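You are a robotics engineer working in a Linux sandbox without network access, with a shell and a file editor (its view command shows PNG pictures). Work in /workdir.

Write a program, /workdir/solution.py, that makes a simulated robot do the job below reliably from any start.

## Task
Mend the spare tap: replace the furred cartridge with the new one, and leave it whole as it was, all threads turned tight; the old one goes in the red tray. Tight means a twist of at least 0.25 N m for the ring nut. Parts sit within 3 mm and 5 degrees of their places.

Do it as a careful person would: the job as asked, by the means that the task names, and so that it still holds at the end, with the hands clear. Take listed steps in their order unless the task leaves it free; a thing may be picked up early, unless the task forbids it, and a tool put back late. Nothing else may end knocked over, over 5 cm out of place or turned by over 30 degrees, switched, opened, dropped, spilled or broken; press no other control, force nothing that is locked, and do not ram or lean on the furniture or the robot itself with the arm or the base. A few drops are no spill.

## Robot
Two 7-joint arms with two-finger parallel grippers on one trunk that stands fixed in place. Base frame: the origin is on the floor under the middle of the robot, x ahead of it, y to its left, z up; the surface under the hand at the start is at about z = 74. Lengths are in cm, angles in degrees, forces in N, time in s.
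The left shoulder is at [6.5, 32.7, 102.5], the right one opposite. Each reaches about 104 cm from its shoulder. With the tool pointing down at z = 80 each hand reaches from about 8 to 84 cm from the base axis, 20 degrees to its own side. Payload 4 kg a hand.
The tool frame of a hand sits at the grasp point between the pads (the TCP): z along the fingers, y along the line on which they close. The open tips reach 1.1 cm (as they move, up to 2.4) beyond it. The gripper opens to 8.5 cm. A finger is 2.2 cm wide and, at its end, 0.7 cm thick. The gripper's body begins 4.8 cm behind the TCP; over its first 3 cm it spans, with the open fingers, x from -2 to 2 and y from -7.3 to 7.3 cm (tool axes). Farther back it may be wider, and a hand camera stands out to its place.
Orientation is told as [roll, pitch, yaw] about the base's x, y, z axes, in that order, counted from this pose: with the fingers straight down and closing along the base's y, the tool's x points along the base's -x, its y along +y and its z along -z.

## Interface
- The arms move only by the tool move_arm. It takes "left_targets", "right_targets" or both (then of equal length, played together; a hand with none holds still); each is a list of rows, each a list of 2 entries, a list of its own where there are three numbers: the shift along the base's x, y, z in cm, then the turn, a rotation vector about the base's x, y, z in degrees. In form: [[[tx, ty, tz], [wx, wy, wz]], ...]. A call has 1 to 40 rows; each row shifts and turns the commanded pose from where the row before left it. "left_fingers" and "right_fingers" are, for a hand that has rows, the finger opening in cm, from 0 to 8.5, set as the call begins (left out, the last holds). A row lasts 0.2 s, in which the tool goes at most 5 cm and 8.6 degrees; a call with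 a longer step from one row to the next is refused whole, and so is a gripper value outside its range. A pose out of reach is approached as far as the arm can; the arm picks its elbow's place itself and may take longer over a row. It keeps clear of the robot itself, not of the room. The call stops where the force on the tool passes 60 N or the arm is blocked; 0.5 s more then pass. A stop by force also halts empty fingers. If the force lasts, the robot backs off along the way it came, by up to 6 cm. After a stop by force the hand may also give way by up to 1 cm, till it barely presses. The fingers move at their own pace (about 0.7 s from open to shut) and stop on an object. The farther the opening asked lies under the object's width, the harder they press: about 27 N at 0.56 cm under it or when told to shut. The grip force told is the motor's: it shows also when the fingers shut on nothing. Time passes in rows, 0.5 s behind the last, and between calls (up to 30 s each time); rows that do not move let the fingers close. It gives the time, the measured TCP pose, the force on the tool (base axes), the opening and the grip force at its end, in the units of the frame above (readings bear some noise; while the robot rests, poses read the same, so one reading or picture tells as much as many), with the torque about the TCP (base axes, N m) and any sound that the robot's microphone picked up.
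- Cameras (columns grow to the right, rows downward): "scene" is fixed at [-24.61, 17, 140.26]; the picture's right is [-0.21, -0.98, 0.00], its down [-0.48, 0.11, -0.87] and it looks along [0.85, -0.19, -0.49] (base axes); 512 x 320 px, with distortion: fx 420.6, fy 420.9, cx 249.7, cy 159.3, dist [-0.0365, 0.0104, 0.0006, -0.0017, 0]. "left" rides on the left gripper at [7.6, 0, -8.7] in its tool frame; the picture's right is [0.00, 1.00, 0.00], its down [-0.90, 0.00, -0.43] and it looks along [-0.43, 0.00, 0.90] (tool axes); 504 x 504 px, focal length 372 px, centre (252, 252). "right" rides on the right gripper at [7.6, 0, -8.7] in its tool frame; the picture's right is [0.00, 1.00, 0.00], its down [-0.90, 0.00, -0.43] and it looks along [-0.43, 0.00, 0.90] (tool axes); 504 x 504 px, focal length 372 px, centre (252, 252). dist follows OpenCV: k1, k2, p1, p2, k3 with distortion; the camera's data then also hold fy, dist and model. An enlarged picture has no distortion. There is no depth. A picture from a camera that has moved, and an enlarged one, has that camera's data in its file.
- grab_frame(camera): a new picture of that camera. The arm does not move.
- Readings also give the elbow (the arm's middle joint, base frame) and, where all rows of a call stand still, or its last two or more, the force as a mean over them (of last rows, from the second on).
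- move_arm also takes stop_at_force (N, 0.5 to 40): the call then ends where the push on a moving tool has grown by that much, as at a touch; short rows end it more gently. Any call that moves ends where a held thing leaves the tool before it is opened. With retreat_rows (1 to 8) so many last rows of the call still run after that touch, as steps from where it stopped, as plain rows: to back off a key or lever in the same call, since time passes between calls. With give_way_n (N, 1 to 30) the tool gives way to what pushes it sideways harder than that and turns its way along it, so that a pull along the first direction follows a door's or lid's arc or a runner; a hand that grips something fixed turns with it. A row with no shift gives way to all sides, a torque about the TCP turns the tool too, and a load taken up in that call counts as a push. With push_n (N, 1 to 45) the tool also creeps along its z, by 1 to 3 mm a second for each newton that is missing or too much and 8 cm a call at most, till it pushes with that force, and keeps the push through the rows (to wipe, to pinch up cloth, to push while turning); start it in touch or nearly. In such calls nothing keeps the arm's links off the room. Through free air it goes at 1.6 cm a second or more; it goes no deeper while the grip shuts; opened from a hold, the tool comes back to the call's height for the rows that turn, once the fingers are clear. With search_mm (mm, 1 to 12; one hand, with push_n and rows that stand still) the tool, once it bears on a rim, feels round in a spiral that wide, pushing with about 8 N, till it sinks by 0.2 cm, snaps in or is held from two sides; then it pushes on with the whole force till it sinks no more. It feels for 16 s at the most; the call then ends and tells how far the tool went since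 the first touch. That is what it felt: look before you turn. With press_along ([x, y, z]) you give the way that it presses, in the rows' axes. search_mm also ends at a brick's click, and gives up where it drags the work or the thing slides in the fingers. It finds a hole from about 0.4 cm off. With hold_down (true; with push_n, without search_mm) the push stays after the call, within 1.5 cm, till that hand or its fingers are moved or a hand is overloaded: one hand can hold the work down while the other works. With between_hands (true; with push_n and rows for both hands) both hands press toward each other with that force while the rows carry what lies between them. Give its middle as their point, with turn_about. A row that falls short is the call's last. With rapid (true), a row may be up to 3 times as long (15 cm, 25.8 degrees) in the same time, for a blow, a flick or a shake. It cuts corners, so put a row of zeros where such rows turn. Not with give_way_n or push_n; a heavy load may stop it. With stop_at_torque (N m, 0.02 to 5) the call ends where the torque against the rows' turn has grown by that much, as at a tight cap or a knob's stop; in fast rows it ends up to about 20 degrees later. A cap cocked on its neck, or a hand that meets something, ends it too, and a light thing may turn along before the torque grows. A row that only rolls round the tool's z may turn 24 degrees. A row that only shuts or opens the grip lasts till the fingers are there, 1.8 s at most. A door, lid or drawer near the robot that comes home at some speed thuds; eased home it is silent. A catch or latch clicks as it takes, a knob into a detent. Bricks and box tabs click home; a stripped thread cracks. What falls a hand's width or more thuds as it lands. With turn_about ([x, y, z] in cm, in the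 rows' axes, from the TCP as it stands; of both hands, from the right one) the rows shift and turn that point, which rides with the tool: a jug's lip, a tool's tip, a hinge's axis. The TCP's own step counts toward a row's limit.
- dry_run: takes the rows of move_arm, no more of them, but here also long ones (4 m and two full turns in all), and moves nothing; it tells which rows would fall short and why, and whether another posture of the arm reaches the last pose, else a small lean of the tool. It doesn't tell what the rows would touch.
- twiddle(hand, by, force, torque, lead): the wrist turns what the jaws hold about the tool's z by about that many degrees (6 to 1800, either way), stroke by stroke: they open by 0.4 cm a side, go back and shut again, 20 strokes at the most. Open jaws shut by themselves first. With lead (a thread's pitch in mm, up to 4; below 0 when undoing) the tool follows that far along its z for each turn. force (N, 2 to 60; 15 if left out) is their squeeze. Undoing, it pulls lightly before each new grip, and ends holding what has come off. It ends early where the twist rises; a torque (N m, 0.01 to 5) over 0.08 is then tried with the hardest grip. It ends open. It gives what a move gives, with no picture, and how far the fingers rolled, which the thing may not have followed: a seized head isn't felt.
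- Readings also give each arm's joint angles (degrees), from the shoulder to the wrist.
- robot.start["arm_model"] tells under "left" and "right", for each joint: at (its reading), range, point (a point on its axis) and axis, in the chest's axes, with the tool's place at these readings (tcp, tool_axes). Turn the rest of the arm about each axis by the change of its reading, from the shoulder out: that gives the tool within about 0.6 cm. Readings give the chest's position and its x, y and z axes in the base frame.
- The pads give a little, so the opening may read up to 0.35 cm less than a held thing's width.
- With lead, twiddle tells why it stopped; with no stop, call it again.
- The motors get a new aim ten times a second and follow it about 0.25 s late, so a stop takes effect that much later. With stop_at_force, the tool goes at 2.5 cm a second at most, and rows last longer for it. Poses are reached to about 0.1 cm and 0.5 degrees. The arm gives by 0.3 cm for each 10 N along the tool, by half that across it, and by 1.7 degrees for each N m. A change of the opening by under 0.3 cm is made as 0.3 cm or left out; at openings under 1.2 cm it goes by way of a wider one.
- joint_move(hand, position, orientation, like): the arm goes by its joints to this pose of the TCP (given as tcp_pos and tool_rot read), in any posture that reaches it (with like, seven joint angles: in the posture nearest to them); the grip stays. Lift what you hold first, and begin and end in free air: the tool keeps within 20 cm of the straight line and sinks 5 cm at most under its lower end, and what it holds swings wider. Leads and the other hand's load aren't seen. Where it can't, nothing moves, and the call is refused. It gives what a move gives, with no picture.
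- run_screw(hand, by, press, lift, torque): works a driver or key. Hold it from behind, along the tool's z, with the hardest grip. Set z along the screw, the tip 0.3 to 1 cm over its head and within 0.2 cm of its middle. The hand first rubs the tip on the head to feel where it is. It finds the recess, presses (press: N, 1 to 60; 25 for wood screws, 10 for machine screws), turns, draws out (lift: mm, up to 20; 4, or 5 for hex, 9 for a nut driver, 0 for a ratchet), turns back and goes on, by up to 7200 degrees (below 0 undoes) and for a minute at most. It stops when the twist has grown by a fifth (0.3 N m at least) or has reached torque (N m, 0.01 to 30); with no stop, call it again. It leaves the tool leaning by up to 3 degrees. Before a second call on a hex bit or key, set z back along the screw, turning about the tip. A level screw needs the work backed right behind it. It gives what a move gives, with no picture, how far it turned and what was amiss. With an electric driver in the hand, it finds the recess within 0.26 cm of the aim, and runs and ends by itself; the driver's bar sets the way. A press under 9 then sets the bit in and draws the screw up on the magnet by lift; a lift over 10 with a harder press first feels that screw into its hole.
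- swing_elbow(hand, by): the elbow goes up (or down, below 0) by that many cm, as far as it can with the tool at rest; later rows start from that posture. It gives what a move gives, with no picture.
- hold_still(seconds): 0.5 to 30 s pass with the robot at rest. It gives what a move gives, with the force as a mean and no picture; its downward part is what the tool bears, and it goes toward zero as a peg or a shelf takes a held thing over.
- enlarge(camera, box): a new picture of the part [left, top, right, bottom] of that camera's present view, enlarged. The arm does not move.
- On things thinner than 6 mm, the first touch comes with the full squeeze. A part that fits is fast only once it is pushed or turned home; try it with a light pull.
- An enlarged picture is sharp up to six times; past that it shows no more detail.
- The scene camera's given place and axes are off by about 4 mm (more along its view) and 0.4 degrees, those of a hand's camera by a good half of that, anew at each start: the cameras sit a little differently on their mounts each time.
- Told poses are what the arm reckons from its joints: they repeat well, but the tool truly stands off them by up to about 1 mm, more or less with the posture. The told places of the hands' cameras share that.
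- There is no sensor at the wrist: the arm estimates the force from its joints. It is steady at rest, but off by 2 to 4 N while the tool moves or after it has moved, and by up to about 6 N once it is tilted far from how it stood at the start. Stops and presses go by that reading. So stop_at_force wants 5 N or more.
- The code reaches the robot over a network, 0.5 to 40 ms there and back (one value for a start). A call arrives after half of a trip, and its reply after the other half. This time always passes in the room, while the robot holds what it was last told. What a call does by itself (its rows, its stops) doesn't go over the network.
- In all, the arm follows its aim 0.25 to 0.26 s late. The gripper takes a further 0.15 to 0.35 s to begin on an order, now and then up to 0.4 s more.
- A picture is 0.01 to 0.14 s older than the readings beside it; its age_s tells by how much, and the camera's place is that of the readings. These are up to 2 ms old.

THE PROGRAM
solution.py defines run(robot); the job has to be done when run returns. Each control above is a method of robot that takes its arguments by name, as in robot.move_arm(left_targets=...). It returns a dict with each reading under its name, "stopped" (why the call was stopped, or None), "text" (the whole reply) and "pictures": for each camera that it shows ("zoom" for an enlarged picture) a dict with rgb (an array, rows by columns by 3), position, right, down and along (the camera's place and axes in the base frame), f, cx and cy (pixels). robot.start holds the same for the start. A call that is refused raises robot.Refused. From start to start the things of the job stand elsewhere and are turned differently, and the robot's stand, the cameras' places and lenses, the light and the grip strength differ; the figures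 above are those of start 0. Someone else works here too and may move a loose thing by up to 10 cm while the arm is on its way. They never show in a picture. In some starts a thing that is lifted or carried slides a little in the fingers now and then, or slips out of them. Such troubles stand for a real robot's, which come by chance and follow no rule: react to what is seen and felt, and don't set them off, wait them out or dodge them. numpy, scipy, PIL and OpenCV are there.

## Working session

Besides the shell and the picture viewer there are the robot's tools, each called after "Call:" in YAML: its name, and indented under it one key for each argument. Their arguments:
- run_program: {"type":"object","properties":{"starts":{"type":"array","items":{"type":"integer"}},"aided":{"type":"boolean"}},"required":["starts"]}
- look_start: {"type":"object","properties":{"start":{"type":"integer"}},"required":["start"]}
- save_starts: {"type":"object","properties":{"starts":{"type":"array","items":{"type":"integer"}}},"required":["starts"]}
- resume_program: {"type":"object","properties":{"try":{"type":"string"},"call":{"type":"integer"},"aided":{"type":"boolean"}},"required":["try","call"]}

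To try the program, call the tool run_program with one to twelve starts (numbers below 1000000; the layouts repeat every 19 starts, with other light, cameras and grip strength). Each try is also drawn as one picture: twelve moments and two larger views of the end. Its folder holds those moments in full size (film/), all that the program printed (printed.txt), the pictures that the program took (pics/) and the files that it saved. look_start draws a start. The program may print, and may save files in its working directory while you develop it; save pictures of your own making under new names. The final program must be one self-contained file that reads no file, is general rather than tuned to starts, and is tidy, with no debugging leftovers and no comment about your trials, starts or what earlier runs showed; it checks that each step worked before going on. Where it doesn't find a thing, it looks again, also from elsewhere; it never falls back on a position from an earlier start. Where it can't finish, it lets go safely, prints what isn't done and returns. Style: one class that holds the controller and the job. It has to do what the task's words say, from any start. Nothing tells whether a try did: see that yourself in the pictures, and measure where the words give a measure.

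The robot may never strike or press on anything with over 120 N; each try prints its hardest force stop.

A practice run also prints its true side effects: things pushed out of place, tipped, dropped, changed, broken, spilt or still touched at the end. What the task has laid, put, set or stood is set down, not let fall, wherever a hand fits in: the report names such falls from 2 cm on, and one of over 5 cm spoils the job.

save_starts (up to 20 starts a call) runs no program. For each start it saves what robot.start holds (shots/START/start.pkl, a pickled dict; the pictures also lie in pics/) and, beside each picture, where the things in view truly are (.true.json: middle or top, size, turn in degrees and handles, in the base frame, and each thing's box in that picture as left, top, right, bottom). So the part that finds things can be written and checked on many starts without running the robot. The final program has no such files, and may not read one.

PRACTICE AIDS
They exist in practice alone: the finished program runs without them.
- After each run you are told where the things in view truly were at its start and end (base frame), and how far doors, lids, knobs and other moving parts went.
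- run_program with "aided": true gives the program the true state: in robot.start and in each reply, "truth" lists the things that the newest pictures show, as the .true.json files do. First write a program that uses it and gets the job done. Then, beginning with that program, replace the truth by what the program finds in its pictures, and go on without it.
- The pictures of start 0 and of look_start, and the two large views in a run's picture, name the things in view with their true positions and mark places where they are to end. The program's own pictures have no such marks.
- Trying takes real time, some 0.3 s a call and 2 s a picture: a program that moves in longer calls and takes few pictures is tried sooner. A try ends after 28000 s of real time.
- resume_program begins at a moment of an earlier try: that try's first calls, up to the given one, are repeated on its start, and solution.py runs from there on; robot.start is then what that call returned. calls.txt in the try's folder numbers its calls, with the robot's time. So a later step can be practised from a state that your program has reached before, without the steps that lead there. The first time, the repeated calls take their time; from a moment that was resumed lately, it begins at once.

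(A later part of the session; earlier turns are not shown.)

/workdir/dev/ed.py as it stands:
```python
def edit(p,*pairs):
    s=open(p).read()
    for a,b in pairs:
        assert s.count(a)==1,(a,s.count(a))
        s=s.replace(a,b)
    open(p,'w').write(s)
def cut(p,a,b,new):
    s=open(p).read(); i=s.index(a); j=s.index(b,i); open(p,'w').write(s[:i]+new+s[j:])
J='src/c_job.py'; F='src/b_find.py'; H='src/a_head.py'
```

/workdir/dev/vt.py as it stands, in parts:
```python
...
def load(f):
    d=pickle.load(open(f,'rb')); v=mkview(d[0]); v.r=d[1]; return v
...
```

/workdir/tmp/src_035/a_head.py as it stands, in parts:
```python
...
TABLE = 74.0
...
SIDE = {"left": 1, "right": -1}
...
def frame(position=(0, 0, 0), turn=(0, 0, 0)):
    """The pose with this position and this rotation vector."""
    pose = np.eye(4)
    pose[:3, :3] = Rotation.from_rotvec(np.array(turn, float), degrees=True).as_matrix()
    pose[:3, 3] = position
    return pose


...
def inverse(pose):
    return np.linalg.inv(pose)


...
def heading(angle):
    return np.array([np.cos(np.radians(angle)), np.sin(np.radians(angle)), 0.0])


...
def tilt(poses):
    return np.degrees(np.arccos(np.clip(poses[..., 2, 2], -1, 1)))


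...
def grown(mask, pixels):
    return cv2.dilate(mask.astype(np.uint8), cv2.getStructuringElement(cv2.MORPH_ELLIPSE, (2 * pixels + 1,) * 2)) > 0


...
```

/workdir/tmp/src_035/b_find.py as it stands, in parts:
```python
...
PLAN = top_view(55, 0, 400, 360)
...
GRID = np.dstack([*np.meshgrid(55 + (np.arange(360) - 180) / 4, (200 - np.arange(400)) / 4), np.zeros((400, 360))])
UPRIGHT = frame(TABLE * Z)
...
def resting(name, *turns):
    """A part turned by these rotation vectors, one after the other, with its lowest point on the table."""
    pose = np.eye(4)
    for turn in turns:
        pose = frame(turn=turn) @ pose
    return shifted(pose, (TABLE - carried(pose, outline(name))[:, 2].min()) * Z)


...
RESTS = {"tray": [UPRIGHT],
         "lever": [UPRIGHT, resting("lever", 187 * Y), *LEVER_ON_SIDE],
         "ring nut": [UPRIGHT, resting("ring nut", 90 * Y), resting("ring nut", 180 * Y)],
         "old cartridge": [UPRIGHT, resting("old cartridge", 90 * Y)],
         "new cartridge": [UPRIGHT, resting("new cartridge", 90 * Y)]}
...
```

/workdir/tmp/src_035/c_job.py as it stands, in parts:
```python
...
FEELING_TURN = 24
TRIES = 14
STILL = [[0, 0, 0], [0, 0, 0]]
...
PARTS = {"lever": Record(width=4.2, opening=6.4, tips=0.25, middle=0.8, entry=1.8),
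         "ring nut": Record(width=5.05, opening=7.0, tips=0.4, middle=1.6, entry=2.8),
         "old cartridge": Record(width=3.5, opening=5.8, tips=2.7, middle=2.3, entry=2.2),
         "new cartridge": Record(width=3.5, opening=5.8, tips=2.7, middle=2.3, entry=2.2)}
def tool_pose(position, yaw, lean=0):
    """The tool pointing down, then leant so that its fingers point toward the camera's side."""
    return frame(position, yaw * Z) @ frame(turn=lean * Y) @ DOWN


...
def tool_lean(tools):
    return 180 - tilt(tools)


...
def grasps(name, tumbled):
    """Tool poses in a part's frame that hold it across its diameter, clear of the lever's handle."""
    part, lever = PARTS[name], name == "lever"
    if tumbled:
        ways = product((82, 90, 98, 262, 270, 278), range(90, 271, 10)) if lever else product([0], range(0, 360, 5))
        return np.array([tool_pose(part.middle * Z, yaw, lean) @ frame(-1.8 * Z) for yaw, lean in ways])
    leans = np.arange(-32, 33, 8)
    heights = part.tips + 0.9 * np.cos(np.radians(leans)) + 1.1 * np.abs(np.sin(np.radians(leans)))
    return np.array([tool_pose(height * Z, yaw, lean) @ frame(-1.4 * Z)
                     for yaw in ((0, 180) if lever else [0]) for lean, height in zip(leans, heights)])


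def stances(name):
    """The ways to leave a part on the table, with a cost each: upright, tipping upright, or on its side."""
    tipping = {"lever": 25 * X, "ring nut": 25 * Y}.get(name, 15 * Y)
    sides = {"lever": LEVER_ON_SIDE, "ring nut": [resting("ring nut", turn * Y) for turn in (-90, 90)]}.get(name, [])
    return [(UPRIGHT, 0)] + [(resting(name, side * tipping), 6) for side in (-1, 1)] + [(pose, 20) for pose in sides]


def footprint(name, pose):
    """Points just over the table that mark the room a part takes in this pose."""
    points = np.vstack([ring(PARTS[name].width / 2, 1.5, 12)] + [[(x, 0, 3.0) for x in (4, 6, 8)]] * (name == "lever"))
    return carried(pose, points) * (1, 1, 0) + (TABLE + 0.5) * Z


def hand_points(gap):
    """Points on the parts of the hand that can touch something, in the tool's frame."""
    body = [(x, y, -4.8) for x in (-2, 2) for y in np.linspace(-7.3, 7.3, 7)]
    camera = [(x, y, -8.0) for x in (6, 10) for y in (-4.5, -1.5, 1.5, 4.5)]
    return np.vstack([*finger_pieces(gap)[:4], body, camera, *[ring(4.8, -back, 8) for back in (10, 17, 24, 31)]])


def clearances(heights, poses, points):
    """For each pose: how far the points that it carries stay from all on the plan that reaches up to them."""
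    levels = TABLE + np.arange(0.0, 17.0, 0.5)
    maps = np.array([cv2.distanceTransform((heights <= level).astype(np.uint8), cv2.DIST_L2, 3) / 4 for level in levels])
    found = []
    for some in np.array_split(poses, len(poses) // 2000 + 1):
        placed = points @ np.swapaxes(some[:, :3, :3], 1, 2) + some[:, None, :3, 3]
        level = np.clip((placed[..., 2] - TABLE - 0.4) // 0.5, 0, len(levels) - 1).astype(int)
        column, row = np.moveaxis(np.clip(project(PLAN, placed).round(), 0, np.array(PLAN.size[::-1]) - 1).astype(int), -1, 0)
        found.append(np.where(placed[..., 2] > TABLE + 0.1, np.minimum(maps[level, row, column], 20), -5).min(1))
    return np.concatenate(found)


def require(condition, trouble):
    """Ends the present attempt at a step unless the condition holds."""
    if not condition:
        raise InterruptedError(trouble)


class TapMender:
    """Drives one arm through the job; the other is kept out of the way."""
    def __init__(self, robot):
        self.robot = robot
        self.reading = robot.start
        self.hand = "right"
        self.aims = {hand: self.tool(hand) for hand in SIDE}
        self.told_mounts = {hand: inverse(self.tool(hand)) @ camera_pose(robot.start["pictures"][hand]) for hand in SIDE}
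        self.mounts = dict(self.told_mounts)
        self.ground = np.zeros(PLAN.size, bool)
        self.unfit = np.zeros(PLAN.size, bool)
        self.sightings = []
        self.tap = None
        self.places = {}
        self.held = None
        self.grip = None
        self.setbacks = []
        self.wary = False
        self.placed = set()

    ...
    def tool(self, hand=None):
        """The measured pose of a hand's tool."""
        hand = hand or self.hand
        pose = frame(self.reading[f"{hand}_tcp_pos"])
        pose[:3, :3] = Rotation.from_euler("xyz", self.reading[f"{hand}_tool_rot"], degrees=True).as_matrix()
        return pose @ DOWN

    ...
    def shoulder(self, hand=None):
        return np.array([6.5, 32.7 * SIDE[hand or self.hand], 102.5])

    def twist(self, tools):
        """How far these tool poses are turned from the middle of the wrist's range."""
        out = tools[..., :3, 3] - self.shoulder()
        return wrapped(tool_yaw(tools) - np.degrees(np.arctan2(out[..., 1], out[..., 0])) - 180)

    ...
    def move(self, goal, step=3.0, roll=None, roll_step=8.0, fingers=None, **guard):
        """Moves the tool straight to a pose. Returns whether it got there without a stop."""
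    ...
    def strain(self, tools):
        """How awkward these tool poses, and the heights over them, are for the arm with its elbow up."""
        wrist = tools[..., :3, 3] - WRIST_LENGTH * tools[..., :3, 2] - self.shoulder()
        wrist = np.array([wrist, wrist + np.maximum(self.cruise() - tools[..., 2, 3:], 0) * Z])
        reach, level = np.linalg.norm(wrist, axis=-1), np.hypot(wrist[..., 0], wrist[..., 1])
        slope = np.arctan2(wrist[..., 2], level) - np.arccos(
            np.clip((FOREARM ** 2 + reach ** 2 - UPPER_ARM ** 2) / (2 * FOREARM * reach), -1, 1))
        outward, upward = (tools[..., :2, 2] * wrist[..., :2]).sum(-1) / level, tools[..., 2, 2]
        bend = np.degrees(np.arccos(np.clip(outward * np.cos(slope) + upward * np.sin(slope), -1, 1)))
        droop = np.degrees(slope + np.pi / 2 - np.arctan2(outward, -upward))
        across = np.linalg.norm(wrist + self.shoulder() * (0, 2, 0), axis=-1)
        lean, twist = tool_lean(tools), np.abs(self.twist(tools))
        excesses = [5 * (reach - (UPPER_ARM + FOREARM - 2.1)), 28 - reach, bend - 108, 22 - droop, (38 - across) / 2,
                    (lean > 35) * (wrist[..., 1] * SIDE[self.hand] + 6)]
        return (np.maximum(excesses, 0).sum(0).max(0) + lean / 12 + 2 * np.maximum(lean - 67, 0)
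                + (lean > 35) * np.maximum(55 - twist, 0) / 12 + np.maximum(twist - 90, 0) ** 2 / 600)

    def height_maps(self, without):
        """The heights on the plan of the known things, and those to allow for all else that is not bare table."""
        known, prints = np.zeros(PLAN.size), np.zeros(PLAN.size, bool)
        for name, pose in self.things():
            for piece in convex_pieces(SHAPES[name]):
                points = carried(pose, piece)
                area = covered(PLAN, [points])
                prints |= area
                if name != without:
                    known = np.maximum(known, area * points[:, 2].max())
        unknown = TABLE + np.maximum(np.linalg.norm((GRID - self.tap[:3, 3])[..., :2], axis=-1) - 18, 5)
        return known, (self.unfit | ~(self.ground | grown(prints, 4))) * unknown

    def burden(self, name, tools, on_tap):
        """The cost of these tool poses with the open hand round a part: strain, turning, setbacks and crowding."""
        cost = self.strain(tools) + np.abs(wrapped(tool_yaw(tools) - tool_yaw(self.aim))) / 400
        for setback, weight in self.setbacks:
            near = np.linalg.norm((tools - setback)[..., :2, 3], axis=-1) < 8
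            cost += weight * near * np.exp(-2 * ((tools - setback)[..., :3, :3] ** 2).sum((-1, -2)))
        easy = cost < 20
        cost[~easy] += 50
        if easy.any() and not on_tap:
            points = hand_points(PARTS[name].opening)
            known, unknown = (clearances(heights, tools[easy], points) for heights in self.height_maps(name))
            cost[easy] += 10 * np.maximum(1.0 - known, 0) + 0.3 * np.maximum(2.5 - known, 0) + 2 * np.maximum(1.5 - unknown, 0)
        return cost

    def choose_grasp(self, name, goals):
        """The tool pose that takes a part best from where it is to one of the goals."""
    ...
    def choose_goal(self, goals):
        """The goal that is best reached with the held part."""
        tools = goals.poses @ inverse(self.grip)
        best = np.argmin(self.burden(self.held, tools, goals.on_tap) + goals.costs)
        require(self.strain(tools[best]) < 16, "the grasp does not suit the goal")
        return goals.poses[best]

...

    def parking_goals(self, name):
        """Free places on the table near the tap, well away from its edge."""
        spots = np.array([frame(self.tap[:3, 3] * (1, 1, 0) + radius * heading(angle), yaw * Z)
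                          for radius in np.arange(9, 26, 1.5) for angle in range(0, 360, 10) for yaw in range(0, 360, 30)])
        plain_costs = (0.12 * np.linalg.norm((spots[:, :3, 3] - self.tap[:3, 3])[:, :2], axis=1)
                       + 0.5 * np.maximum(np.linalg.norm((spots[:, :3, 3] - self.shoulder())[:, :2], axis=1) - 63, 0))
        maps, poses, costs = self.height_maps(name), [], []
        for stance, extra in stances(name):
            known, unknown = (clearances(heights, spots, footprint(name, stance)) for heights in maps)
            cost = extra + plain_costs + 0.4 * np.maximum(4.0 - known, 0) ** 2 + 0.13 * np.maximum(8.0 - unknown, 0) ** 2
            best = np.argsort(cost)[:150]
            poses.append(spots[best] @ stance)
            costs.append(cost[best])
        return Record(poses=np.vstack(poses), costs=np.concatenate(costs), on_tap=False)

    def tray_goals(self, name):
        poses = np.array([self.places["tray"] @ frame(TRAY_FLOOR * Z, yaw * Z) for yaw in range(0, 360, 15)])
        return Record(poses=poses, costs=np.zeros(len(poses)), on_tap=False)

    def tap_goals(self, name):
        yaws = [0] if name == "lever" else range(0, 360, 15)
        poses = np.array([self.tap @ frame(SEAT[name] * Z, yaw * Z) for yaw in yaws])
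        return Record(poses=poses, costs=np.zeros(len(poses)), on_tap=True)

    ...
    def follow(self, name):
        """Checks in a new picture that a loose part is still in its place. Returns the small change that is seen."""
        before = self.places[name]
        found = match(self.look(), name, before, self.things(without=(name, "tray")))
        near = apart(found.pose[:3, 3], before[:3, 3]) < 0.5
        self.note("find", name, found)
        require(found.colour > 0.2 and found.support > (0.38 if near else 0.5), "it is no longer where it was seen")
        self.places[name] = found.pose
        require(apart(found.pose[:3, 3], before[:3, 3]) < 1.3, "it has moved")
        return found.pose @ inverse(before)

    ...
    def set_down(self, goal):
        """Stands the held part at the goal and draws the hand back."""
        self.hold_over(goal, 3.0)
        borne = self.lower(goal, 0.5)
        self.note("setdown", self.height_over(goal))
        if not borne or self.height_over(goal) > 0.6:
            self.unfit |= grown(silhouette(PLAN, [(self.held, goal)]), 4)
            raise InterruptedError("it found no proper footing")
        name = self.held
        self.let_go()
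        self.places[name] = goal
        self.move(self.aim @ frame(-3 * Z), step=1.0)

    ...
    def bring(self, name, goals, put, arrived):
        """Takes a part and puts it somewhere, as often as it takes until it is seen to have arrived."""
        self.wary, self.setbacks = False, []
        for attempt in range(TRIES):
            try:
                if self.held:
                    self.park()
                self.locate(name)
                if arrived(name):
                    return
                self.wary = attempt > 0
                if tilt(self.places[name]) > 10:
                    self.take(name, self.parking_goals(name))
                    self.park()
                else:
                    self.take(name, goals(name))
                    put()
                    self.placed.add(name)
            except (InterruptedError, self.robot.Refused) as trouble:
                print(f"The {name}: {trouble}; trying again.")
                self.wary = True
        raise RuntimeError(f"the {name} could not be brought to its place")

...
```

View /workdir/tmp/a.png

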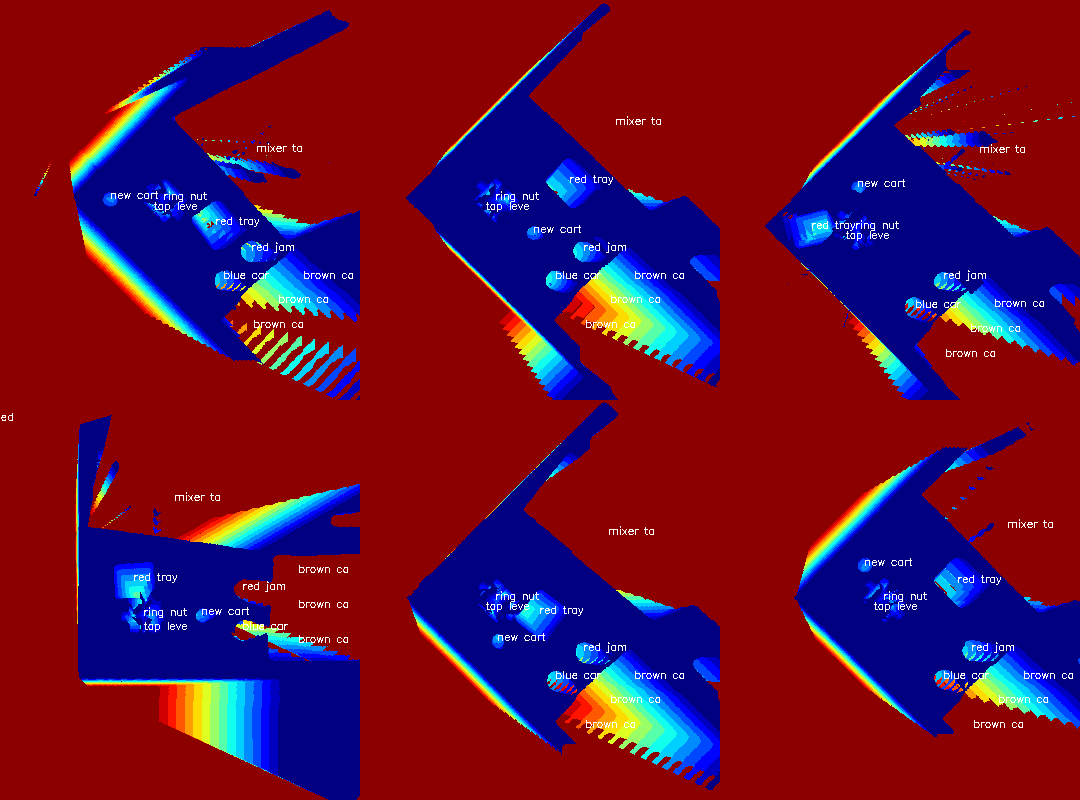

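```bash
cd /workdir && cat > tmp/e.py <<'E'
exec(open('dev/ed.py').read())
edit(J,
('''        ways = product((82, 90, 98, 262, 270, 278), range(90, 271, 10)) if lever else product([0], range(0, 360, 5))
        return np.array([tool_pose(part.middle * Z, yaw, lean) @ frame(-1.8 * Z) for yaw, lean in ways])
''','''        ways = product((82, 90, 98, 262, 270, 278), range(70, 291, 10)) if lever else product([0], range(0, 360, 5))
        return np.array([tool_pose((part.middle - 0.015 * lever * max(abs(lean - 180) - 90, 0)) * Z, yaw, lean)
                         @ frame(-1.8 * Z) for yaw, lean in ways])
'''))
cut(J,'def stances(name):','def footprint(','''def stances(name):
    """The ways to leave a part on the table: upright, so that it tips upright, on its side or upside down."""
    tipping = {"lever": 33 * X, "ring nut": 25 * Y}.get(name, 15 * Y)
    return RESTS[name] + [resting(name, side * tipping) for side in (-1, 1)]


''')
edit(J,
('''    levels = TABLE + np.arange(0.0, 17.0, 0.5)''','''    levels = TABLE + np.arange(0.0, 28.0, 0.5)'''),
('''lean / 12 + 2 * np.maximum(lean - 67, 0)''','''lean / 12 + np.maximum(lean - 42, 0) ** 2 / 40'''),
('''        unknown = TABLE + np.maximum(np.linalg.norm((GRID - self.tap[:3, 3])[..., :2], axis=-1) - 18, 5)
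        return known, (self.unfit | ~(self.ground | grown(prints, 4))) * unknown
''','''        unknown = self.unfit | ~(self.ground | grown(prints, 4))
        breadth = cv2.blur(unknown.astype(np.float32), (80, 80)) * np.maximum.accumulate(self.ground, axis=1)
        return known, unknown * (TABLE + np.maximum(54 * (breadth - 0.5), 5))
'''),
('''            cost[easy] += 10 * np.maximum(1.0 - known, 0) + 0.3 * np.maximum(2.5 - known, 0) + 2 * np.maximum(1.5 - unknown, 0)
''','''            cost[easy] += np.interp(known, (0, 0.5, 1.0, 2.5), (40, 6, 0.5, 0)) + np.interp(unknown, (0, 0.5, 2.0), (9, 3, 0))
'''),
('''        require(self.strain(tools[best]) < 16, "the grasp does not suit the goal")
''','''        require(self.strain(tools[best]) < 20, "the grasp does not suit the goal")
'''))
cut(J,'    def parking_goals(self, name):','    def tray_goals(','''    def parking_goals(self, name):
        """Free places on the table near the tap, well away from its edge.

        A part that cannot be stood upright at once is left where the next grasp will bring it nearer to that.
        """
        spots = np.array([frame(self.tap[:3, 3] * (1, 1, 0) + radius * heading(angle), yaw * Z)
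                          for radius in np.arange(9, 26, 2) for angle in range(0, 360, 10) for yaw in range(0, 360, 30)])
        plain_costs = (0.12 * np.linalg.norm((spots[:, :3, 3] - self.tap[:3, 3])[:, :2], axis=1)
                       + 0.5 * np.maximum(np.linalg.norm((spots[:, :3, 3] - self.shoulder())[:, :2], axis=1) - 63, 0))
        easy = tool_lean(inverse(self.grip)) < 25 if self.held else tilt(self.places[name]) < 10
        maps, holds, poses, costs = self.height_maps(name), grasps(name, True), [], []
        for stance in [UPRIGHT] if easy else stances(name):
            known, unknown = (clearances(heights, spots, footprint(name, stance)) for heights in maps)
            cost = plain_costs + 0.4 * np.maximum(4.0 - known, 0) ** 2 + 0.13 * np.maximum(8.0 - unknown, 0) ** 2
            best = np.argsort(cost)[:400]
            poses.append(spots[best] @ stance)
            if tilt(stance) > 50:
                costs.append(cost[best] + (self.burden(name, poses[-1][:, None] @ holds, False) + tool_lean(holds) / 4).min(1))
            else:
                costs.append(cost[best] + tilt(stance) / 7)
        return Record(poses=np.vstack(poses), costs=np.concatenate(costs), on_tap=False)

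''')
edit(F,('''"ring nut": [UPRIGHT, resting("ring nut", 90 * Y), resting("ring nut", 180 * Y)],''','''"ring nut": [UPRIGHT, resting("ring nut", 90 * Y), resting("ring nut", 180 * Y)],'''))
E
python3 tmp/e.py; cat > tmp/t10.py <<'E'
"""offline righting planner test"""
import sys,pickle,glob,time,os
src=sys.argv[1]; name=sys.argv[2]; N=int(sys.argv[3]); verbose=len(sys.argv)>4
exec(''.join(open(f'/workdir/{src}/{f}.py').read() for f in('a_head','b_find','c_job')))
np.set_printoptions(suppress=True,precision=1,linewidth=200)
runs=sorted(glob.glob('/workdir/runs/03[345]_start*'))
rng=np.random.default_rng(1); stats=[]
for n in range(N):
    run=runs[(n*7)%len(runs)]; d=pickle.load(open(run+'/v07.pkl','rb'))
    s=TapMender.__new__(TapMender); s.hand=d['hand']; s.tap=d['tap']; s.places=dict(d['places']); s.held=None; s.grip=None; s.setbacks=[]
    s.ground=np.unpackbits(d['ground']).reshape(PLAN.size)>0; s.unfit=np.zeros(PLAN.size,bool); s.reading=d['r']; s.aims={h:s.tool(h) for h in SIDE}
    s.places.pop('lever',None); s.places.pop(name,None)
    known,unknown=s.height_maps(name)
    while True:
        rest=RESTS[name][rng.integers(1,len(RESTS[name]))] if rng.random()<0.6 else RESTS[name][1]
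        p=frame(s.tap[:3,3]*(1,1,0)+rng.uniform(5,20)*heading(rng.uniform(0,360)),rng.uniform(0,360)*Z)@rest
        fp=footprint(name,p)
        if min(clearances(known,np.eye(4)[None],fp)[0],clearances(unknown,np.eye(4)[None],fp)[0])>0.3: break
    s.places[name]=p; out=f'{os.path.basename(run)} {s.hand[0]} {p[:2,3]} tilt {tilt(p):.0f}:'; t=time.time(); worst=[0,0,9,9]
    for step in range(6):
        g=s.choose_grasp(name,s.parking_goals(name)); pts=hand_points(PARTS[name].opening); maps=s.height_maps(name)
        s.held=name; s.grip=inverse(g)@s.places.pop(name); s.aims[s.hand]=g
        try: goal=s.choose_goal(s.parking_goals(name))
        except InterruptedError: out+=' NOSUIT'; step=9; break
        T=goal@inverse(s.grip); s.held=None; s.aims[s.hand]=T
        for q in (g,T):
            c=[clearances(m,q[None],pts)[0] for m in maps]; st=s.strain(q)
            out+=f' [{np.sign(-q[2,0]*-1)*tool_lean(q):.0f} s{st:.0f} k{c[0]:.1f} u{c[1]:.1f} tw{s.twist(q):.0f}]'
            worst=[max(worst[0],tool_lean(q)),max(worst[1],st),min(worst[2],c[0]),min(worst[3],c[1])]
        out+=f' ->{tilt(goal):.0f}'
        s.places[name]=goal
        if tilt(goal)<50: break
    stats.append([step+1,*worst,time.time()-t])
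    if verbose or step>2 or worst[2]<0.5 or worst[1]>13: print(out,flush=True)
a=np.array(stats); print('steps',np.bincount(a[:,0].astype(int)),'lean',np.percentile(a[:,1],[50,90,100]),'strain',np.percentile(a[:,2],[50,90,100]),'known',np.percentile(a[:,3],[0,10,50]),'unk',np.percentile(a[:,4],[0,10,50]),'t',a[:,5].mean())
E
(python3 tmp/t10.py tmp/src_035 lever 30 > tmp/o1.txt &  python3 tmp/t10.py src lever 30 v > tmp/o2.txt; wait); cut -c1-260 tmp/o1.txt; echo; cut -c1-300 tmp/o2.txt
```

```text
033_start40 l [44.7 11.6] tilt 90: [-0 s0 k3.3 u0.0 tw44] [-0 s0 k4.4 u3.1 tw-40] ->90 [-0 s0 k4.4 u3.1 tw-40] [-0 s0 k4.4 u3.1 tw-40] ->90 [-0 s0 k4.4 u3.1 tw-40] [-0 s0 k4.4 u3.1 tw-40] ->90 [-0 s0 k4.4 u3.1 tw-40] [-0 s0 k4.4 u3.1 tw-40] ->90 [-0 s0 k4.4 u3
035_start47 r [53.8  4.9] tilt 90: [-0 s0 k1.7 u5.6 tw16] [-0 s0 k2.6 u4.5 tw-84] ->90 [-0 s0 k2.6 u4.5 tw-84] [-0 s0 k2.6 u4.5 tw-84] ->90 [-0 s0 k2.6 u4.5 tw-84] [-0 s0 k2.6 u4.5 tw-84] ->90 [-0 s0 k2.6 u4.5 tw-84] [-0 s0 k2.6 u4.5 tw-84] ->90 [-0 s0 k2.6 u4
035_start60 l [58.3 -1.3] tilt 173: [-40 s9 k0.0 u1.1 tw118] [52 s5 k1.1 u3.7 tw46] ->90 [-0 s0 k5.5 u4.2 tw52] [65 s5 k1.1 u0.7 tw77] ->25
034_start44 r [38.5 -3.7] tilt 90: [-0 s0 k4.7 u1.8 tw69] [-0 s0 k3.3 u4.8 tw14] ->90 [-0 s0 k3.3 u4.8 tw14] [-0 s0 k3.3 u4.8 tw14] ->90 [-0 s0 k3.3 u4.8 tw14] [-0 s0 k3.3 u4.8 tw14] ->90 [-0 s0 k3.3 u4.8 tw14] [-0 s0 k3.3 u4.8 tw14] ->90 [-0 s0 k3.3 u4.8 tw14
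035_start56 r [31.4 -0.8] tilt 173: [69 s13 k5.0 u0.0 tw-66] [-25 s2 k4.1 u1.8 tw11] ->90 [-0 s0 k4.7 u6.4 tw14] [-0 s0 k3.0 u7.0 tw-13] ->90 [-0 s0 k3.0 u7.0 tw-13] [-0 s0 k3.0 u7.0 tw-13] ->90 [-0 s0 k3.0 u7.0 tw-13] [-0 s0 k3.0 u7.0 tw-13] ->90 [-0 s0 k3.0 
035_start63 r [ 54.5 -21.8] tilt 90: [-0 s0 k5.4 u2.7 tw-34] [-0 s0 k4.4 u4.5 tw45] ->90 [-0 s0 k4.4 u4.5 tw45] [-0 s0 k4.4 u4.5 tw45] ->90 [-0 s0 k4.4 u4.5 tw45] [-0 s0 k4.4 u4.5 tw45] ->90 [-0 s0 k4.4 u4.5 tw45] [-0 s0 k4.4 u4.5 tw45] ->90 [-0 s0 k4.4 u4.5 t
035_start59 l [60.6 -7.4] tilt 173: [61 s5 k1.4 u1.3 tw-79] [-30 s3 k1.6 u4.3 tw-38] ->90 [-0 s0 k1.7 u5.5 tw-38] [-0 s0 k2.1 u5.4 tw-6] ->90 [-0 s0 k2.1 u5.4 tw-6] [-0 s0 k2.1 u5.4 tw-6] ->90 [-0 s0 k2.1 u5.4 tw-6] [-0 s0 k2.1 u5.4 tw-6] ->90 [-0 s0 k2.1 u5.4
033_start53 r [ 57.1 -14.4] tilt 90: [-0 s0 k4.4 u4.2 tw8] [-0 s0 k6.0 u5.1 tw17] ->90 [-0 s0 k6.0 u5.1 tw17] [-0 s0 k6.0 u5.1 tw17] ->90 [-0 s0 k6.0 u5.1 tw17] [-0 s0 k6.0 u5.1 tw17] ->90 [-0 s0 k6.0 u5.1 tw17] [-0 s0 k6.0 u5.1 tw17] ->90 [-0 s0 k6.0 u5.1 tw1
035_start55 r [ 54.  -19.3] tilt 173: [-32 s3 k8.5 u0.0 tw-7] [60 s5 k0.2 u0.7 tw75] ->90 [-0 s0 k4.8 u1.2 tw74] [-0 s0 k3.7 u4.8 tw40] ->90 [-0 s0 k3.7 u4.8 tw40] [-0 s0 k3.7 u4.8 tw40] ->90 [-0 s0 k3.7 u4.8 tw40] [-0 s0 k3.7 u4.8 tw40] ->90 [-0 s0 k3.7 u4.8 
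035_start62 l [46.7 12. ] tilt 90: [-0 s0 k3.2 u4.9 tw-15] [-0 s0 k2.5 u5.8 tw30] ->90 [-0 s0 k2.5 u5.8 tw30] [-0 s0 k2.5 u5.8 tw30] ->90 [-0 s0 k2.5 u5.8 tw30] [-0 s0 k2.5 u5.8 tw30] ->90 [-0 s0 k2.5 u5.8 tw30] [-0 s0 k2.5 u5.8 tw30] ->90 [-0 s0 k2.5 u5.8 tw3
034_start53 r [ 48.5 -14.1] tilt 173: [-32 s3 k0.0 u1.0 tw32] [60 s5 k1.0 u1.0 tw85] ->90 [-8 s1 k1.4 u6.1 tw84] [65 s5 k1.4 u2.5 tw77] ->25
035_start58 l [ 53.1 -13.4] tilt 173: [-22 s8 k1.2 u0.0 tw149] [70 s12 k0.0 u1.5 tw84] ->90 [-0 s0 k6.2 u5.5 tw82] [65 s5 k1.4 u0.6 tw74] ->25
035_start51 r [ 43.7 -16.3] tilt 173: [-31 s3 k0.0 u2.3 tw43] [60 s5 k2.0 u0.0 tw72] ->90 [-0 s0 k6.9 u4.1 tw75] [65 s6 k3.3 u0.6 tw101] ->25
033_start40 l [64.9 -4.7] tilt 173: [51 s4 k2.3 u1.1 tw65] [-40 s3 k1.2 u1.7 tw-68] ->90 [-0 s0 k3.2 u3.7 tw-69] [-0 s0 k1.8 u5.1 tw-68] ->90 [-0 s0 k1.8 u5.1 tw-68] [-0 s0 k1.8 u5.1 tw-68] ->90 [-0 s0 k1.8 u5.1 tw-68] [-0 s0 k1.8 u5.1 tw-68] ->90 [-0 s0 k1.8 
035_start60 l [56.3  6.3] tilt 90: [-0 s1 k1.2 u4.2 tw113] [-0 s0 k2.5 u5.4 tw85] ->90 [-0 s0 k2.5 u5.4 tw85] [-0 s0 k2.5 u5.4 tw85] ->90 [-0 s0 k2.5 u5.4 tw85] [-0 s0 k2.5 u5.4 tw85] ->90 [-0 s0 k2.5 u5.4 tw85] [-0 s0 k2.5 u5.4 tw85] ->90 [-0 s0 k2.5 u5.4 tw8
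034_start44 r [49.1  1.8] tilt 173: NOSUIT
035_start63 r [ 39.2 -10.1] tilt 90: [-0 s3 k3.9 u0.7 tw131] [-0 s0 k3.3 u4.7 tw14] ->90 [-0 s0 k3.3 u4.7 tw14] [-0 s0 k3.3 u4.7 tw14] ->90 [-0 s0 k3.3 u4.7 tw14] [-0 s0 k3.3 u4.7 tw14] ->90 [-0 s0 k3.3 u4.7 tw14] [-0 s0 k3.3 u4.7 tw14] ->90 [-0 s0 k3.3 u4.7 t
035_start59 l [42.2  8.7] tilt 173: [-32 s3 k0.0 u2.2 tw-17] [60 s5 k1.0 u0.0 tw-91] ->90 [-0 s0 k1.7 u4.8 tw-89] [-0 s0 k2.6 u5.0 tw-76] ->90 [-8 s1 k3.1 u5.1 tw-77] [65 s5 k1.2 u1.2 tw-77] ->25
035_start55 r [58.   5.3] tilt 173: [-22 s3 k2.4 u2.7 tw51] [70 s12 k0.0 u0.7 tw-86] ->90 [-0 s0 k1.3 u4.1 tw-85] [-0 s0 k3.1 u3.0 tw-11] ->90 [-0 s0 k3.1 u3.0 tw-11] [-0 s0 k3.1 u3.0 tw-11] ->90 [-0 s0 k3.1 u3.0 tw-11] [-0 s0 k3.1 u3.0 tw-11] ->90 [-0 s0 k3.1
035_start62 l [54.6 -0.8] tilt 173: [51 s4 k2.4 u1.0 tw-86] [-40 s3 k3.5 u0.9 tw61] ->90 [-0 s0 k3.3 u5.8 tw62] [-0 s0 k2.5 u5.8 tw30] ->90 [-0 s0 k2.5 u5.8 tw30] [-0 s0 k2.5 u5.8 tw30] ->90 [-0 s0 k2.5 u5.8 tw30] [-0 s0 k2.5 u5.8 tw30] ->90 [-0 s0 k2.5 u5.8 t
steps [ 0  4 10  1  0  0 14  0  0  0  1] lean [65.  69.3 70. ] strain [ 5.4 11.8 13.3] known [0.  0.  1.5] unk [0.  0.  0.7] t 6.001051712036133

033_start40 l [44.7 11.6] tilt 90: [25 s2 k3.0 u0.0 tw41] [-37 s3 k1.0 u1.8 tw-73] ->33
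035_start47 r [53.8  4.9] tilt 90: [-10 s1 k1.4 u1.1 tw16] [47 s5 k2.7 u2.9 tw-91] ->33
035_start60 l [58.3 -1.3] tilt 173: [-20 s2 k0.8 u0.0 tw-41] [-20 s2 k2.4 u3.0 tw94] ->173 [41 s3 k2.4 u1.2 tw-93] [-50 s6 k0.9 u1.8 tw-64] ->90 [21 s2 k3.7 u5.0 tw-71] [-37 s3 k2.6 u3.3 tw-70] ->33
034_start44 r [38.5 -3.7] tilt 90: [-21 s2 k5.0 u2.0 tw70] [37 s3 k2.7 u4.1 tw-105] ->33
035_start56 r [31.4 -0.8] tilt 173: [-7 s2 k2.2 u2.3 tw-59] [-7 s1 k8.6 u3.8 tw62] ->173 [50 s6 k3.3 u3.3 tw68] [-41 s3 k1.3 u3.0 tw-81] ->90 [13 s1 k2.9 u3.9 tw-78] [-47 s5 k1.0 u3.0 tw-80] ->33
035_start63 r [ 54.5 -21.8] tilt 90: [25 s2 k3.2 u1.7 tw-32] [-37 s4 k1.4 u2.2 tw49] ->33
035_start45 r [ 48.8 -20.8] tilt 90: [-21 s2 k1.7 u3.7 tw61] [37 s3 k2.6 u4.0 tw62] ->33
035_start59 l [60.6 -7.4] tilt 173: [-40 s3 k2.1 u1.4 tw87] [52 s8 k2.0 u2.4 tw44] ->90 [-20 s2 k4.4 u1.7 tw50] [37 s3 k1.0 u2.0 tw79] ->33
033_start53 r [ 57.1 -14.4] tilt 90: [10 s1 k4.5 u4.6 tw8] [-47 s5 k1.4 u1.9 tw71] ->33
035_start55 r [ 54.  -19.3] tilt 173: [7 s1 k9.1 u1.4 tw7] [7 s1 k3.7 u4.6 tw47] ->173 [7 s1 k3.7 u4.6 tw47] [7 s1 k3.7 u4.6 tw47] ->173 [7 s1 k3.7 u4.6 tw47] [7 s1 k3.7 u4.6 tw47] ->173 [7 s1 k3.7 u4.6 tw47] [7 s1 k3.7 u4.6 tw47] ->173 [7 s1 k3.7 u4.6 tw47] [7 s1 k3.7 u4.6 tw47] ->173 [7 s1 k3.7 u4
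035_start62 l [46.7 12. ] tilt 90: [13 s1 k4.7 u5.2 tw-15] [-47 s7 k4.7 u2.2 tw90] ->33
034_start53 r [ 48.5 -14.1] tilt 173: [11 s7 k0.2 u1.2 tw35] [11 s1 k8.6 u4.3 tw-96] ->173 [51 s6 k5.3 u3.1 tw82] [-40 s3 k2.7 u3.4 tw-67] ->90 [21 s2 k2.1 u7.0 tw-67] [-37 s3 k3.3 u2.8 tw-65] ->33
035_start58 l [ 53.1 -13.4] tilt 173: [-7 s1 k4.4 u0.0 tw-37] [-7 s1 k2.8 u6.6 tw82] ->173 [-40 s3 k2.5 u0.6 tw92] [52 s8 k1.1 u4.0 tw113] ->90 [21 s2 k7.5 u3.1 tw-78] [-37 s3 k2.6 u2.7 tw83] ->33
033_start43 l [49.7 18.3] tilt 173: [-40 s3 k2.5 u2.0 tw-85] [52 s7 k2.5 u2.1 tw47] ->90 [-21 s2 k6.9 u2.3 tw54] [37 s3 k2.4 u3.9 tw-92] ->33
035_start51 r [ 43.7 -16.3] tilt 173: [11 s12 k0.7 u3.3 tw55] [11 s1 k5.3 u5.5 tw84] ->173 [-41 s4 k2.1 u2.5 tw-102] [50 s7 k3.8 u1.4 tw109] ->90 [-21 s3 k5.8 u4.9 tw102] [37 s3 k2.2 u1.5 tw77] ->33
035_start61 l [27.4 -5.4] tilt 90: [-13 s1 k3.8 u0.2 tw27] [47 s5 k5.1 u3.6 tw-113] ->33
034_start49 r [31.4 -3.1] tilt 90: [19 s2 k1.4 u2.0 tw25] [-47 s5 k1.4 u2.6 tw-72] ->33
035_start57 l [54.2 11. ] tilt 173: [-7 s1 k1.8 u5.8 tw82] [-7 s1 k6.9 u4.5 tw-69] ->173 [49 s5 k3.1 u3.4 tw-67] [-43 s4 k1.0 u3.6 tw108] ->90 [-20 s2 k2.9 u5.4 tw-76] [37 s3 k1.8 u2.2 tw68] ->33
033_start40 l [64.9 -4.7] tilt 173: [51 s6 k2.3 u1.1 tw65] [-40 s3 k1.2 u1.7 tw-68] ->90 [21 s2 k3.8 u4.3 tw-71] [-37 s3 k1.9 u3.2 tw-70] ->33
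035_start47 r [ 52.2 -14. ] tilt 173: [-13 s1 k1.2 u2.4 tw-84] [-13 s1 k2.4 u3.3 tw90] ->173 [49 s6 k1.6 u2.0 tw96] [-43 s5 k1.4 u3.1 tw121] ->90 [-20 s2 k2.1 u3.9 tw-64] [37 s3 k2.9 u3.8 tw-92] ->33
035_start60 l [56.3  6.3] tilt 90: [-19 s2 k0.6 u4.6 tw-69] [47 s5 k2.1 u5.6 tw107] ->33
034_start44 r [49.1  1.8] tilt 173: [-20 s2 k1.0 u1.6 tw-3] [-20 s2 k6.0 u2.7 tw-61] ->173 [41 s3 k3.8 u2.6 tw-75] [-50 s9 k1.0 u0.5 tw-121] ->90 [-20 s2 k2.1 u2.1 tw61] [37 s4 k2.4 u2.9 tw-112] ->33
035_start56 r [44.3  8. ] tilt 173: [-7 s1 k2.7 u2.1 tw41] [-7 s1 k5.8 u3.8 tw-110] ->173 [50 s6 k3.3 u3.3 tw68] [-41 s3 k1.3 u3.0 tw-81] ->90 [13 s1 k2.9 u3.9 tw-78] [-47 s5 k1.0 u3.0 tw-80] ->33
035_start63 r [ 39.2 -10.1] tilt 90: [25 s2 k3.5 u1.2 tw-47] [-37 s4 k1.4 u1.5 tw49] ->33
035_start45 r [ 51.7 -11.8] tilt 173: [-40 s9 k3.3 u0.0 tw-98] [52 s7 k3.6 u5.8 tw-82] ->90 [-21 s2 k5.5 u5.7 tw-89] [37 s3 k2.5 u5.4 tw-90] ->33
035_start59 l [42.2  8.7] tilt 173: [-7 s1 k1.9 u2.1 tw-20] [-7 s1 k2.6 u4.2 tw-105] ->173 [41 s3 k1.0 u2.0 tw79] [-50 s7 k4.4 u1.1 tw-113] ->90 [-25 s2 k5.2 u4.1 tw63] [37 s3 k1.7 u3.7 tw-82] ->33
033_start53 r [ 36.1 -15.6] tilt 90: [-8 s5 k1.2 u0.0 tw17] [-8 s1 k3.6 u5.5 tw-34] ->90 [21 s2 k2.3 u5.4 tw-33] [-37 s3 k2.8 u3.2 tw-67] ->33
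035_start55 r [58.   5.3] tilt 173: [13 s1 k1.0 u3.1 tw38] [13 s1 k2.7 u4.1 tw2] ->173 [7 s1 k3.1 u4.1 tw1] [7 s1 k3.1 u4.1 tw1] ->173 [7 s1 k3.1 u4.1 tw1] [7 s1 k3.1 u4.1 tw1] ->173 [7 s1 k3.1 u4.1 tw1] [7 s1 k3.1 u4.1 tw1] ->173 [7 s1 k3.1 u4.1 tw1] [7 s1 k3.1 u4.1 tw1] ->173 [7 s1 k3.1 u4.1 tw1] 
035_start62 l [54.6 -0.8] tilt 173: [-40 s3 k3.4 u0.6 tw79] [52 s7 k2.3 u2.7 tw48] ->90 [-21 s2 k6.8 u2.7 tw55] [37 s3 k2.3 u3.1 tw-92] ->33
034_start53 r [40.3  0.4] tilt 173: [-7 s1 k3.7 u2.1 tw61] [-7 s1 k8.2 u4.3 tw-104] ->173 [51 s6 k5.3 u3.1 tw82] [-40 s3 k2.7 u3.4 tw-67] ->90 [21 s2 k2.1 u7.0 tw-67] [-37 s3 k3.3 u2.8 tw-65] ->33
steps [ 0 11  6 11  0  0  2] lean [49.4 51.8 51.8] strain [ 5.7  7.7 12.3] known [0.2 0.8 1.2] unk [0.  0.  1.4] t 14.664894596735637
```

```bash
cd /workdir && cat > tmp/e.py <<'E'
exec(open('dev/ed.py').read())
edit(J,
('TRIES = 14','TRIES = 24'),
('''        self.wary = False
        self.placed = set()''','''        self.attempt = 0
        self.wary = False
        self.placed = set()'''),
('''                costs.append(cost[best] + (self.burden(name, poses[-1][:, None] @ holds, False) + tool_lean(holds) / 4).min(1))
''','''                onward = self.burden(name, poses[-1][:, None] @ holds, False) + haste * tool_lean(holds)
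                costs.append(cost[best] + onward.min(1))
'''),
('''        maps, holds, poses, costs =''','''        haste = min(0.2 + 0.05 * self.attempt, 0.45)
        maps, holds, poses, costs ='''),
('''require(self.strain(tools[best]) < 20, "the grasp does not suit the goal")''','''require(self.strain(tools[best]) < 16 or not goals.on_tap, "the grasp does not suit the goal")'''),
('''        require(found.colour > 0.2 and found.support > (0.38 if near else 0.5), "it is no longer where it was seen")''',
 '''        require(found.score > (1.35 if near else 1.9), "it is no longer where it was seen")'''),
('''        for attempt in range(TRIES):
            try:''','''        for self.attempt in range(TRIES):
            try:'''),
('self.wary = attempt > 0','self.wary = self.attempt > 0'),
('self.move(self.aim @ frame(-3 * Z), step=1.0)','self.move(self.aim @ frame(-3 * Z), step=0.5, stop_at_force=15)'),
('for x in (6, 10) for y','for x in (6, 10.4) for y'),
)
edit('tmp/t10.py',("        g=s.choose_grasp(","        s.attempt=step+1; g=s.choose_grasp("))
E
python3 tmp/e.py; (python3 tmp/t10.py src lever 40 > tmp/o1.txt &  (python3 tmp/t10.py src "ring nut" 16 v;  python3 tmp/t10.py src "old cartridge" 14 v) > tmp/o2.txt; wait); cut -c1-330 tmp/o1.txt; echo; cut -c1-300 tmp/o2.txt
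```

```text
Still running in the background as job /tmp/bash_jobs.1000/b6b41ad5c6b2 (pid 6922).
```

```bash
cat /tmp/bash_jobs.1000/b6b41ad5c6b2/stdout /tmp/bash_jobs.1000/b6b41ad5c6b2/stderr; nproc; python3 -c "import cv2;print(cv2.getNumThreads())"; env | grep -i thread
```

```text
035_start55 r [ 54.  -19.3] tilt 173: [7 s1 k9.1 u1.4 tw7] [7 s1 k3.7 u4.6 tw47] ->173 [7 s1 k3.7 u4.6 tw47] [7 s1 k3.7 u4.6 tw47] ->173 [7 s1 k3.7 u4.6 tw47] [7 s1 k3.7 u4.6 tw47] ->173 [7 s1 k3.7 u4.6 tw47] [7 s1 k3.7 u4.6 tw47] ->173 [-7 s1 k4.0 u4.6 tw39] [-7 s1 k2.7 u4.8 tw69] ->173 [49 s6 k0.8 u3.4 tw-101] [-43 s9 k3.2 u0.
034_start53 r [ 48.5 -14.1] tilt 173: [11 s7 k0.2 u1.2 tw35] [11 s1 k8.6 u4.3 tw-96] ->173 [51 s6 k5.3 u3.1 tw82] [-40 s3 k2.7 u3.2 tw-67] ->90 [21 s2 k2.1 u7.0 tw-67] [-37 s3 k3.3 u2.4 tw-65] ->33
035_start51 r [ 43.7 -16.3] tilt 173: [-11 s14 k0.7 u3.3 tw-125] [-11 s1 k3.5 u5.5 tw-96] ->173 [-41 s4 k0.9 u1.8 tw-110] [50 s6 k6.2 u2.0 tw104] ->90 [-21 s3 k7.7 u3.8 tw101] [37 s3 k2.2 u1.5 tw77] ->33
034_start44 r [49.1  1.8] tilt 173: [-20 s2 k1.0 u1.6 tw-3] [-20 s2 k6.0 u2.7 tw-61] ->173 [-7 s1 k5.5 u4.1 tw-71] [-7 s1 k4.2 u4.4 tw76] ->173 [50 s6 k2.6 u2.6 tw-102] [-41 s3 k1.2 u1.2 tw76] ->90 [-21 s2 k1.6 u4.5 tw-107] [37 s3 k2.1 u5.0 tw-74] ->33
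035_start55 r [58.   5.3] tilt 173: [13 s1 k1.0 u2.5 tw38] [13 s1 k2.7 u4.1 tw2] ->173 [-7 s1 k3.1 u5.1 tw17] [-7 s1 k3.1 u5.1 tw17] ->173 [-7 s1 k3.1 u5.1 tw17] [-7 s1 k2.7 u5.0 tw-103] ->173 [49 s6 k0.8 u3.4 tw-101] [-43 s9 k3.2 u0.2 tw-79] ->90 [20 s2 k1.6 u1.7 tw-87] [-37 s4 k1.2 u1.3 tw44] ->33
034_start49 r [ 55.8 -13. ] tilt 90: [20 s2 k0.0 u3.3 tw70] [-37 s3 k3.0 u3.8 tw-95] ->33
035_start60 l [49.9 11.4] tilt 173: [51 s17 k0.2 u0.2 tw-63] [-40 s3 k3.0 u3.6 tw-70] ->90 [21 s2 k3.8 u3.0 tw-73] [-37 s3 k2.6 u3.1 tw-70] ->33
steps [ 0 16  8 13  1  1  1] lean [49.4 51.8 51.8] strain [ 5.7  8.6 16.5] known [0.  0.7 1.3] unk [0.  0.  1.2] t 16.81253159046173

033_start40 l [44.7 11.6] tilt 180: [50 s7 k1.0 u0.2 tw114] [-40 s3 k2.1 u2.2 tw-69] ->90 [35 s3 k5.1 u1.7 tw-71] [-30 s3 k2.4 u5.8 tw-37] ->25
035_start47 r [53.8  4.9] tilt 180: [45 s4 k1.3 u1.1 tw98] [-45 s4 k1.9 u2.6 tw67] ->90 [35 s3 k3.9 u3.8 tw69] [-30 s3 k3.3 u4.1 tw-97] ->25
035_start60 l [47.9 16.1] tilt 180: [45 s7 k2.4 u0.0 tw-135] [-45 s4 k2.4 u2.2 tw-69] ->90 [35 s3 k5.1 u2.1 tw-71] [-30 s2 k2.6 u2.3 tw55] ->25
034_start44 r [38.5 -3.7] tilt 180: [40 s8 k8.1 u0.6 tw-81] [-50 s6 k1.6 u0.7 tw74] ->90 [30 s2 k3.6 u3.1 tw76] [-35 s3 k4.0 u3.7 tw47] ->25
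035_start56 r [31.4 -0.8] tilt 90: [-0 s0 k1.7 u1.3 tw40] [-0 s0 k2.7 u3.8 tw78] ->90 [40 s3 k3.0 u3.9 tw79] [-25 s2 k4.0 u5.4 tw75] ->25
035_start63 r [ 54.5 -21.8] tilt 180: [45 s5 k2.1 u4.0 tw-115] [-45 s4 k1.0 u2.7 tw74] ->90 [30 s2 k4.8 u4.7 tw76] [-35 s3 k4.0 u4.2 tw47] ->25
035_start45 r [50.7 -3.2] tilt 90: [46 s4 k2.1 u1.8 tw93] [-45 s4 k3.0 u3.4 tw88] ->0
035_start59 l [ 48.2 -14.3] tilt 180: [45 s7 k1.0 u1.6 tw-102] [-45 s4 k0.9 u2.3 tw-88] ->90 [-30 s2 k0.9 u2.4 tw90] [35 s3 k4.1 u4.0 tw-67] ->25
033_start53 r [ 53.6 -14.5] tilt 90: [36 s4 k1.3 u3.6 tw-46] [-45 s4 k1.7 u3.5 tw98] ->25
035_start55 r [50.6  5.2] tilt 90: [-25 s3 k1.2 u2.4 tw109] [40 s3 k2.2 u4.3 tw-81] ->25
035_start62 l [ 42.2 -10.6] tilt 90: [-27 s5 k1.4 u0.0 tw-74] [40 s3 k2.1 u2.4 tw-92] ->25
034_start53 r [39.  -2.2] tilt 90: [-20 s3 k5.3 u2.7 tw106] [45 s4 k2.8 u7.4 tw83] ->25
035_start58 l [48.2  3.4] tilt 90: [25 s2 k2.8 u3.3 tw-11] [-50 s6 k1.6 u3.3 tw-77] ->25
033_start43 l [40.3  8.6] tilt 90: [28 s2 k4.8 u3.6 tw-31] [-45 s4 k1.7 u2.0 tw107] ->25
035_start51 r [ 46.9 -26.4] tilt 90: [-35 s3 k14.6 u0.0 tw-80] [30 s2 k4.1 u2.7 tw-75] ->25
035_start61 l [53.1 -5.9] tilt 90: [-30 s3 k0.0 u3.8 tw-70] [35 s3 k5.5 u5.0 tw-85] ->25
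steps [0 9 7] lean [45. 50. 50.] strain [4.3 7.1 8.3] known [0.  0.9 1.5] unk [0.  0.  1.7] t 6.530587866902351
033_start40 l [62.9 15.2] tilt 90: [-11 s14 k3.0 u0.9 tw179] [-5 s0 k6.4 u3.0 tw78] ->90 [46 s4 k2.2 u3.0 tw84] [-30 s3 k3.4 u3.3 tw83] ->15
035_start47 r [ 51.3 -13.9] tilt 90: [46 s4 k0.0 u2.2 tw-55] [-30 s3 k3.0 u4.5 tw-97] ->15
035_start60 l [54.2 10.7] tilt 90: [35 s3 k3.4 u4.0 tw-64] [-40 s3 k3.2 u2.1 tw86] ->15
034_start44 r [41.8 -6.1] tilt 90: [-10 s5 k1.4 u0.5 tw138] [-0 s0 k1.7 u4.8 tw77] ->90 [35 s3 k6.2 u3.0 tw78] [-40 s4 k1.3 u3.8 tw44] ->15
035_start56 r [28.6 -4. ] tilt 90: [-31 s7 k5.1 u0.0 tw47] [45 s4 k3.0 u3.9 tw80] ->15
035_start63 r [31.5 -9. ] tilt 90: [-35 s3 k3.7 u0.0 tw-2] [40 s3 k2.1 u5.0 tw-74] ->15
035_start45 r [50.   8.9] tilt 90: [-10 s1 k7.3 u0.6 tw-14] [65 s19 k2.1 u4.1 tw83] ->15
035_start59 l [ 63.8 -12.4] tilt 90: [31 s3 k5.8 u3.4 tw27] [-45 s4 k2.1 u1.9 tw58] ->15
033_start53 r [45.9  2. ] tilt 90: [-10 s1 k1.3 u3.7 tw9] [-0 s0 k3.9 u6.2 tw81] ->90 [45 s4 k3.2 u5.1 tw83] [-30 s3 k4.4 u6.0 tw80] ->15
035_start55 r [ 59.7 -16.6] tilt 90: [-30 s2 k2.1 u0.0 tw-55] [45 s4 k1.7 u4.9 tw-81] ->15
035_start62 l [44.9 -8.6] tilt 90: [-10 s1 k0.7 u0.0 tw-59] [-0 s0 k1.4 u6.1 tw-63] ->90 [35 s3 k2.4 u4.5 tw-64] [-40 s3 k1.4 u4.0 tw-68] ->15
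034_start53 r [ 40.4 -16.1] tilt 90: [-31 s3 k0.0 u2.0 tw32] [45 s4 k2.6 u7.9 tw83] ->15
035_start58 l [57.7  5.1] tilt 90: [11 s1 k1.0 u0.0 tw0] [5 s0 k3.3 u7.6 tw-68] ->90 [35 s3 k4.5 u6.8 tw-69] [-40 s3 k3.5 u2.6 tw84] ->15
033_start43 l [33.3 10. ] tilt 90: [31 s5 k1.5 u0.0 tw123] [-45 s4 k3.5 u1.6 tw90] ->15
steps [0 9 5] lean [45.  45.9 65. ] strain [ 4.  11.9 18.6] known [0.  0.2 1.6] unk [0.  0.  0.5] t 4.613377945763724
2
2
```

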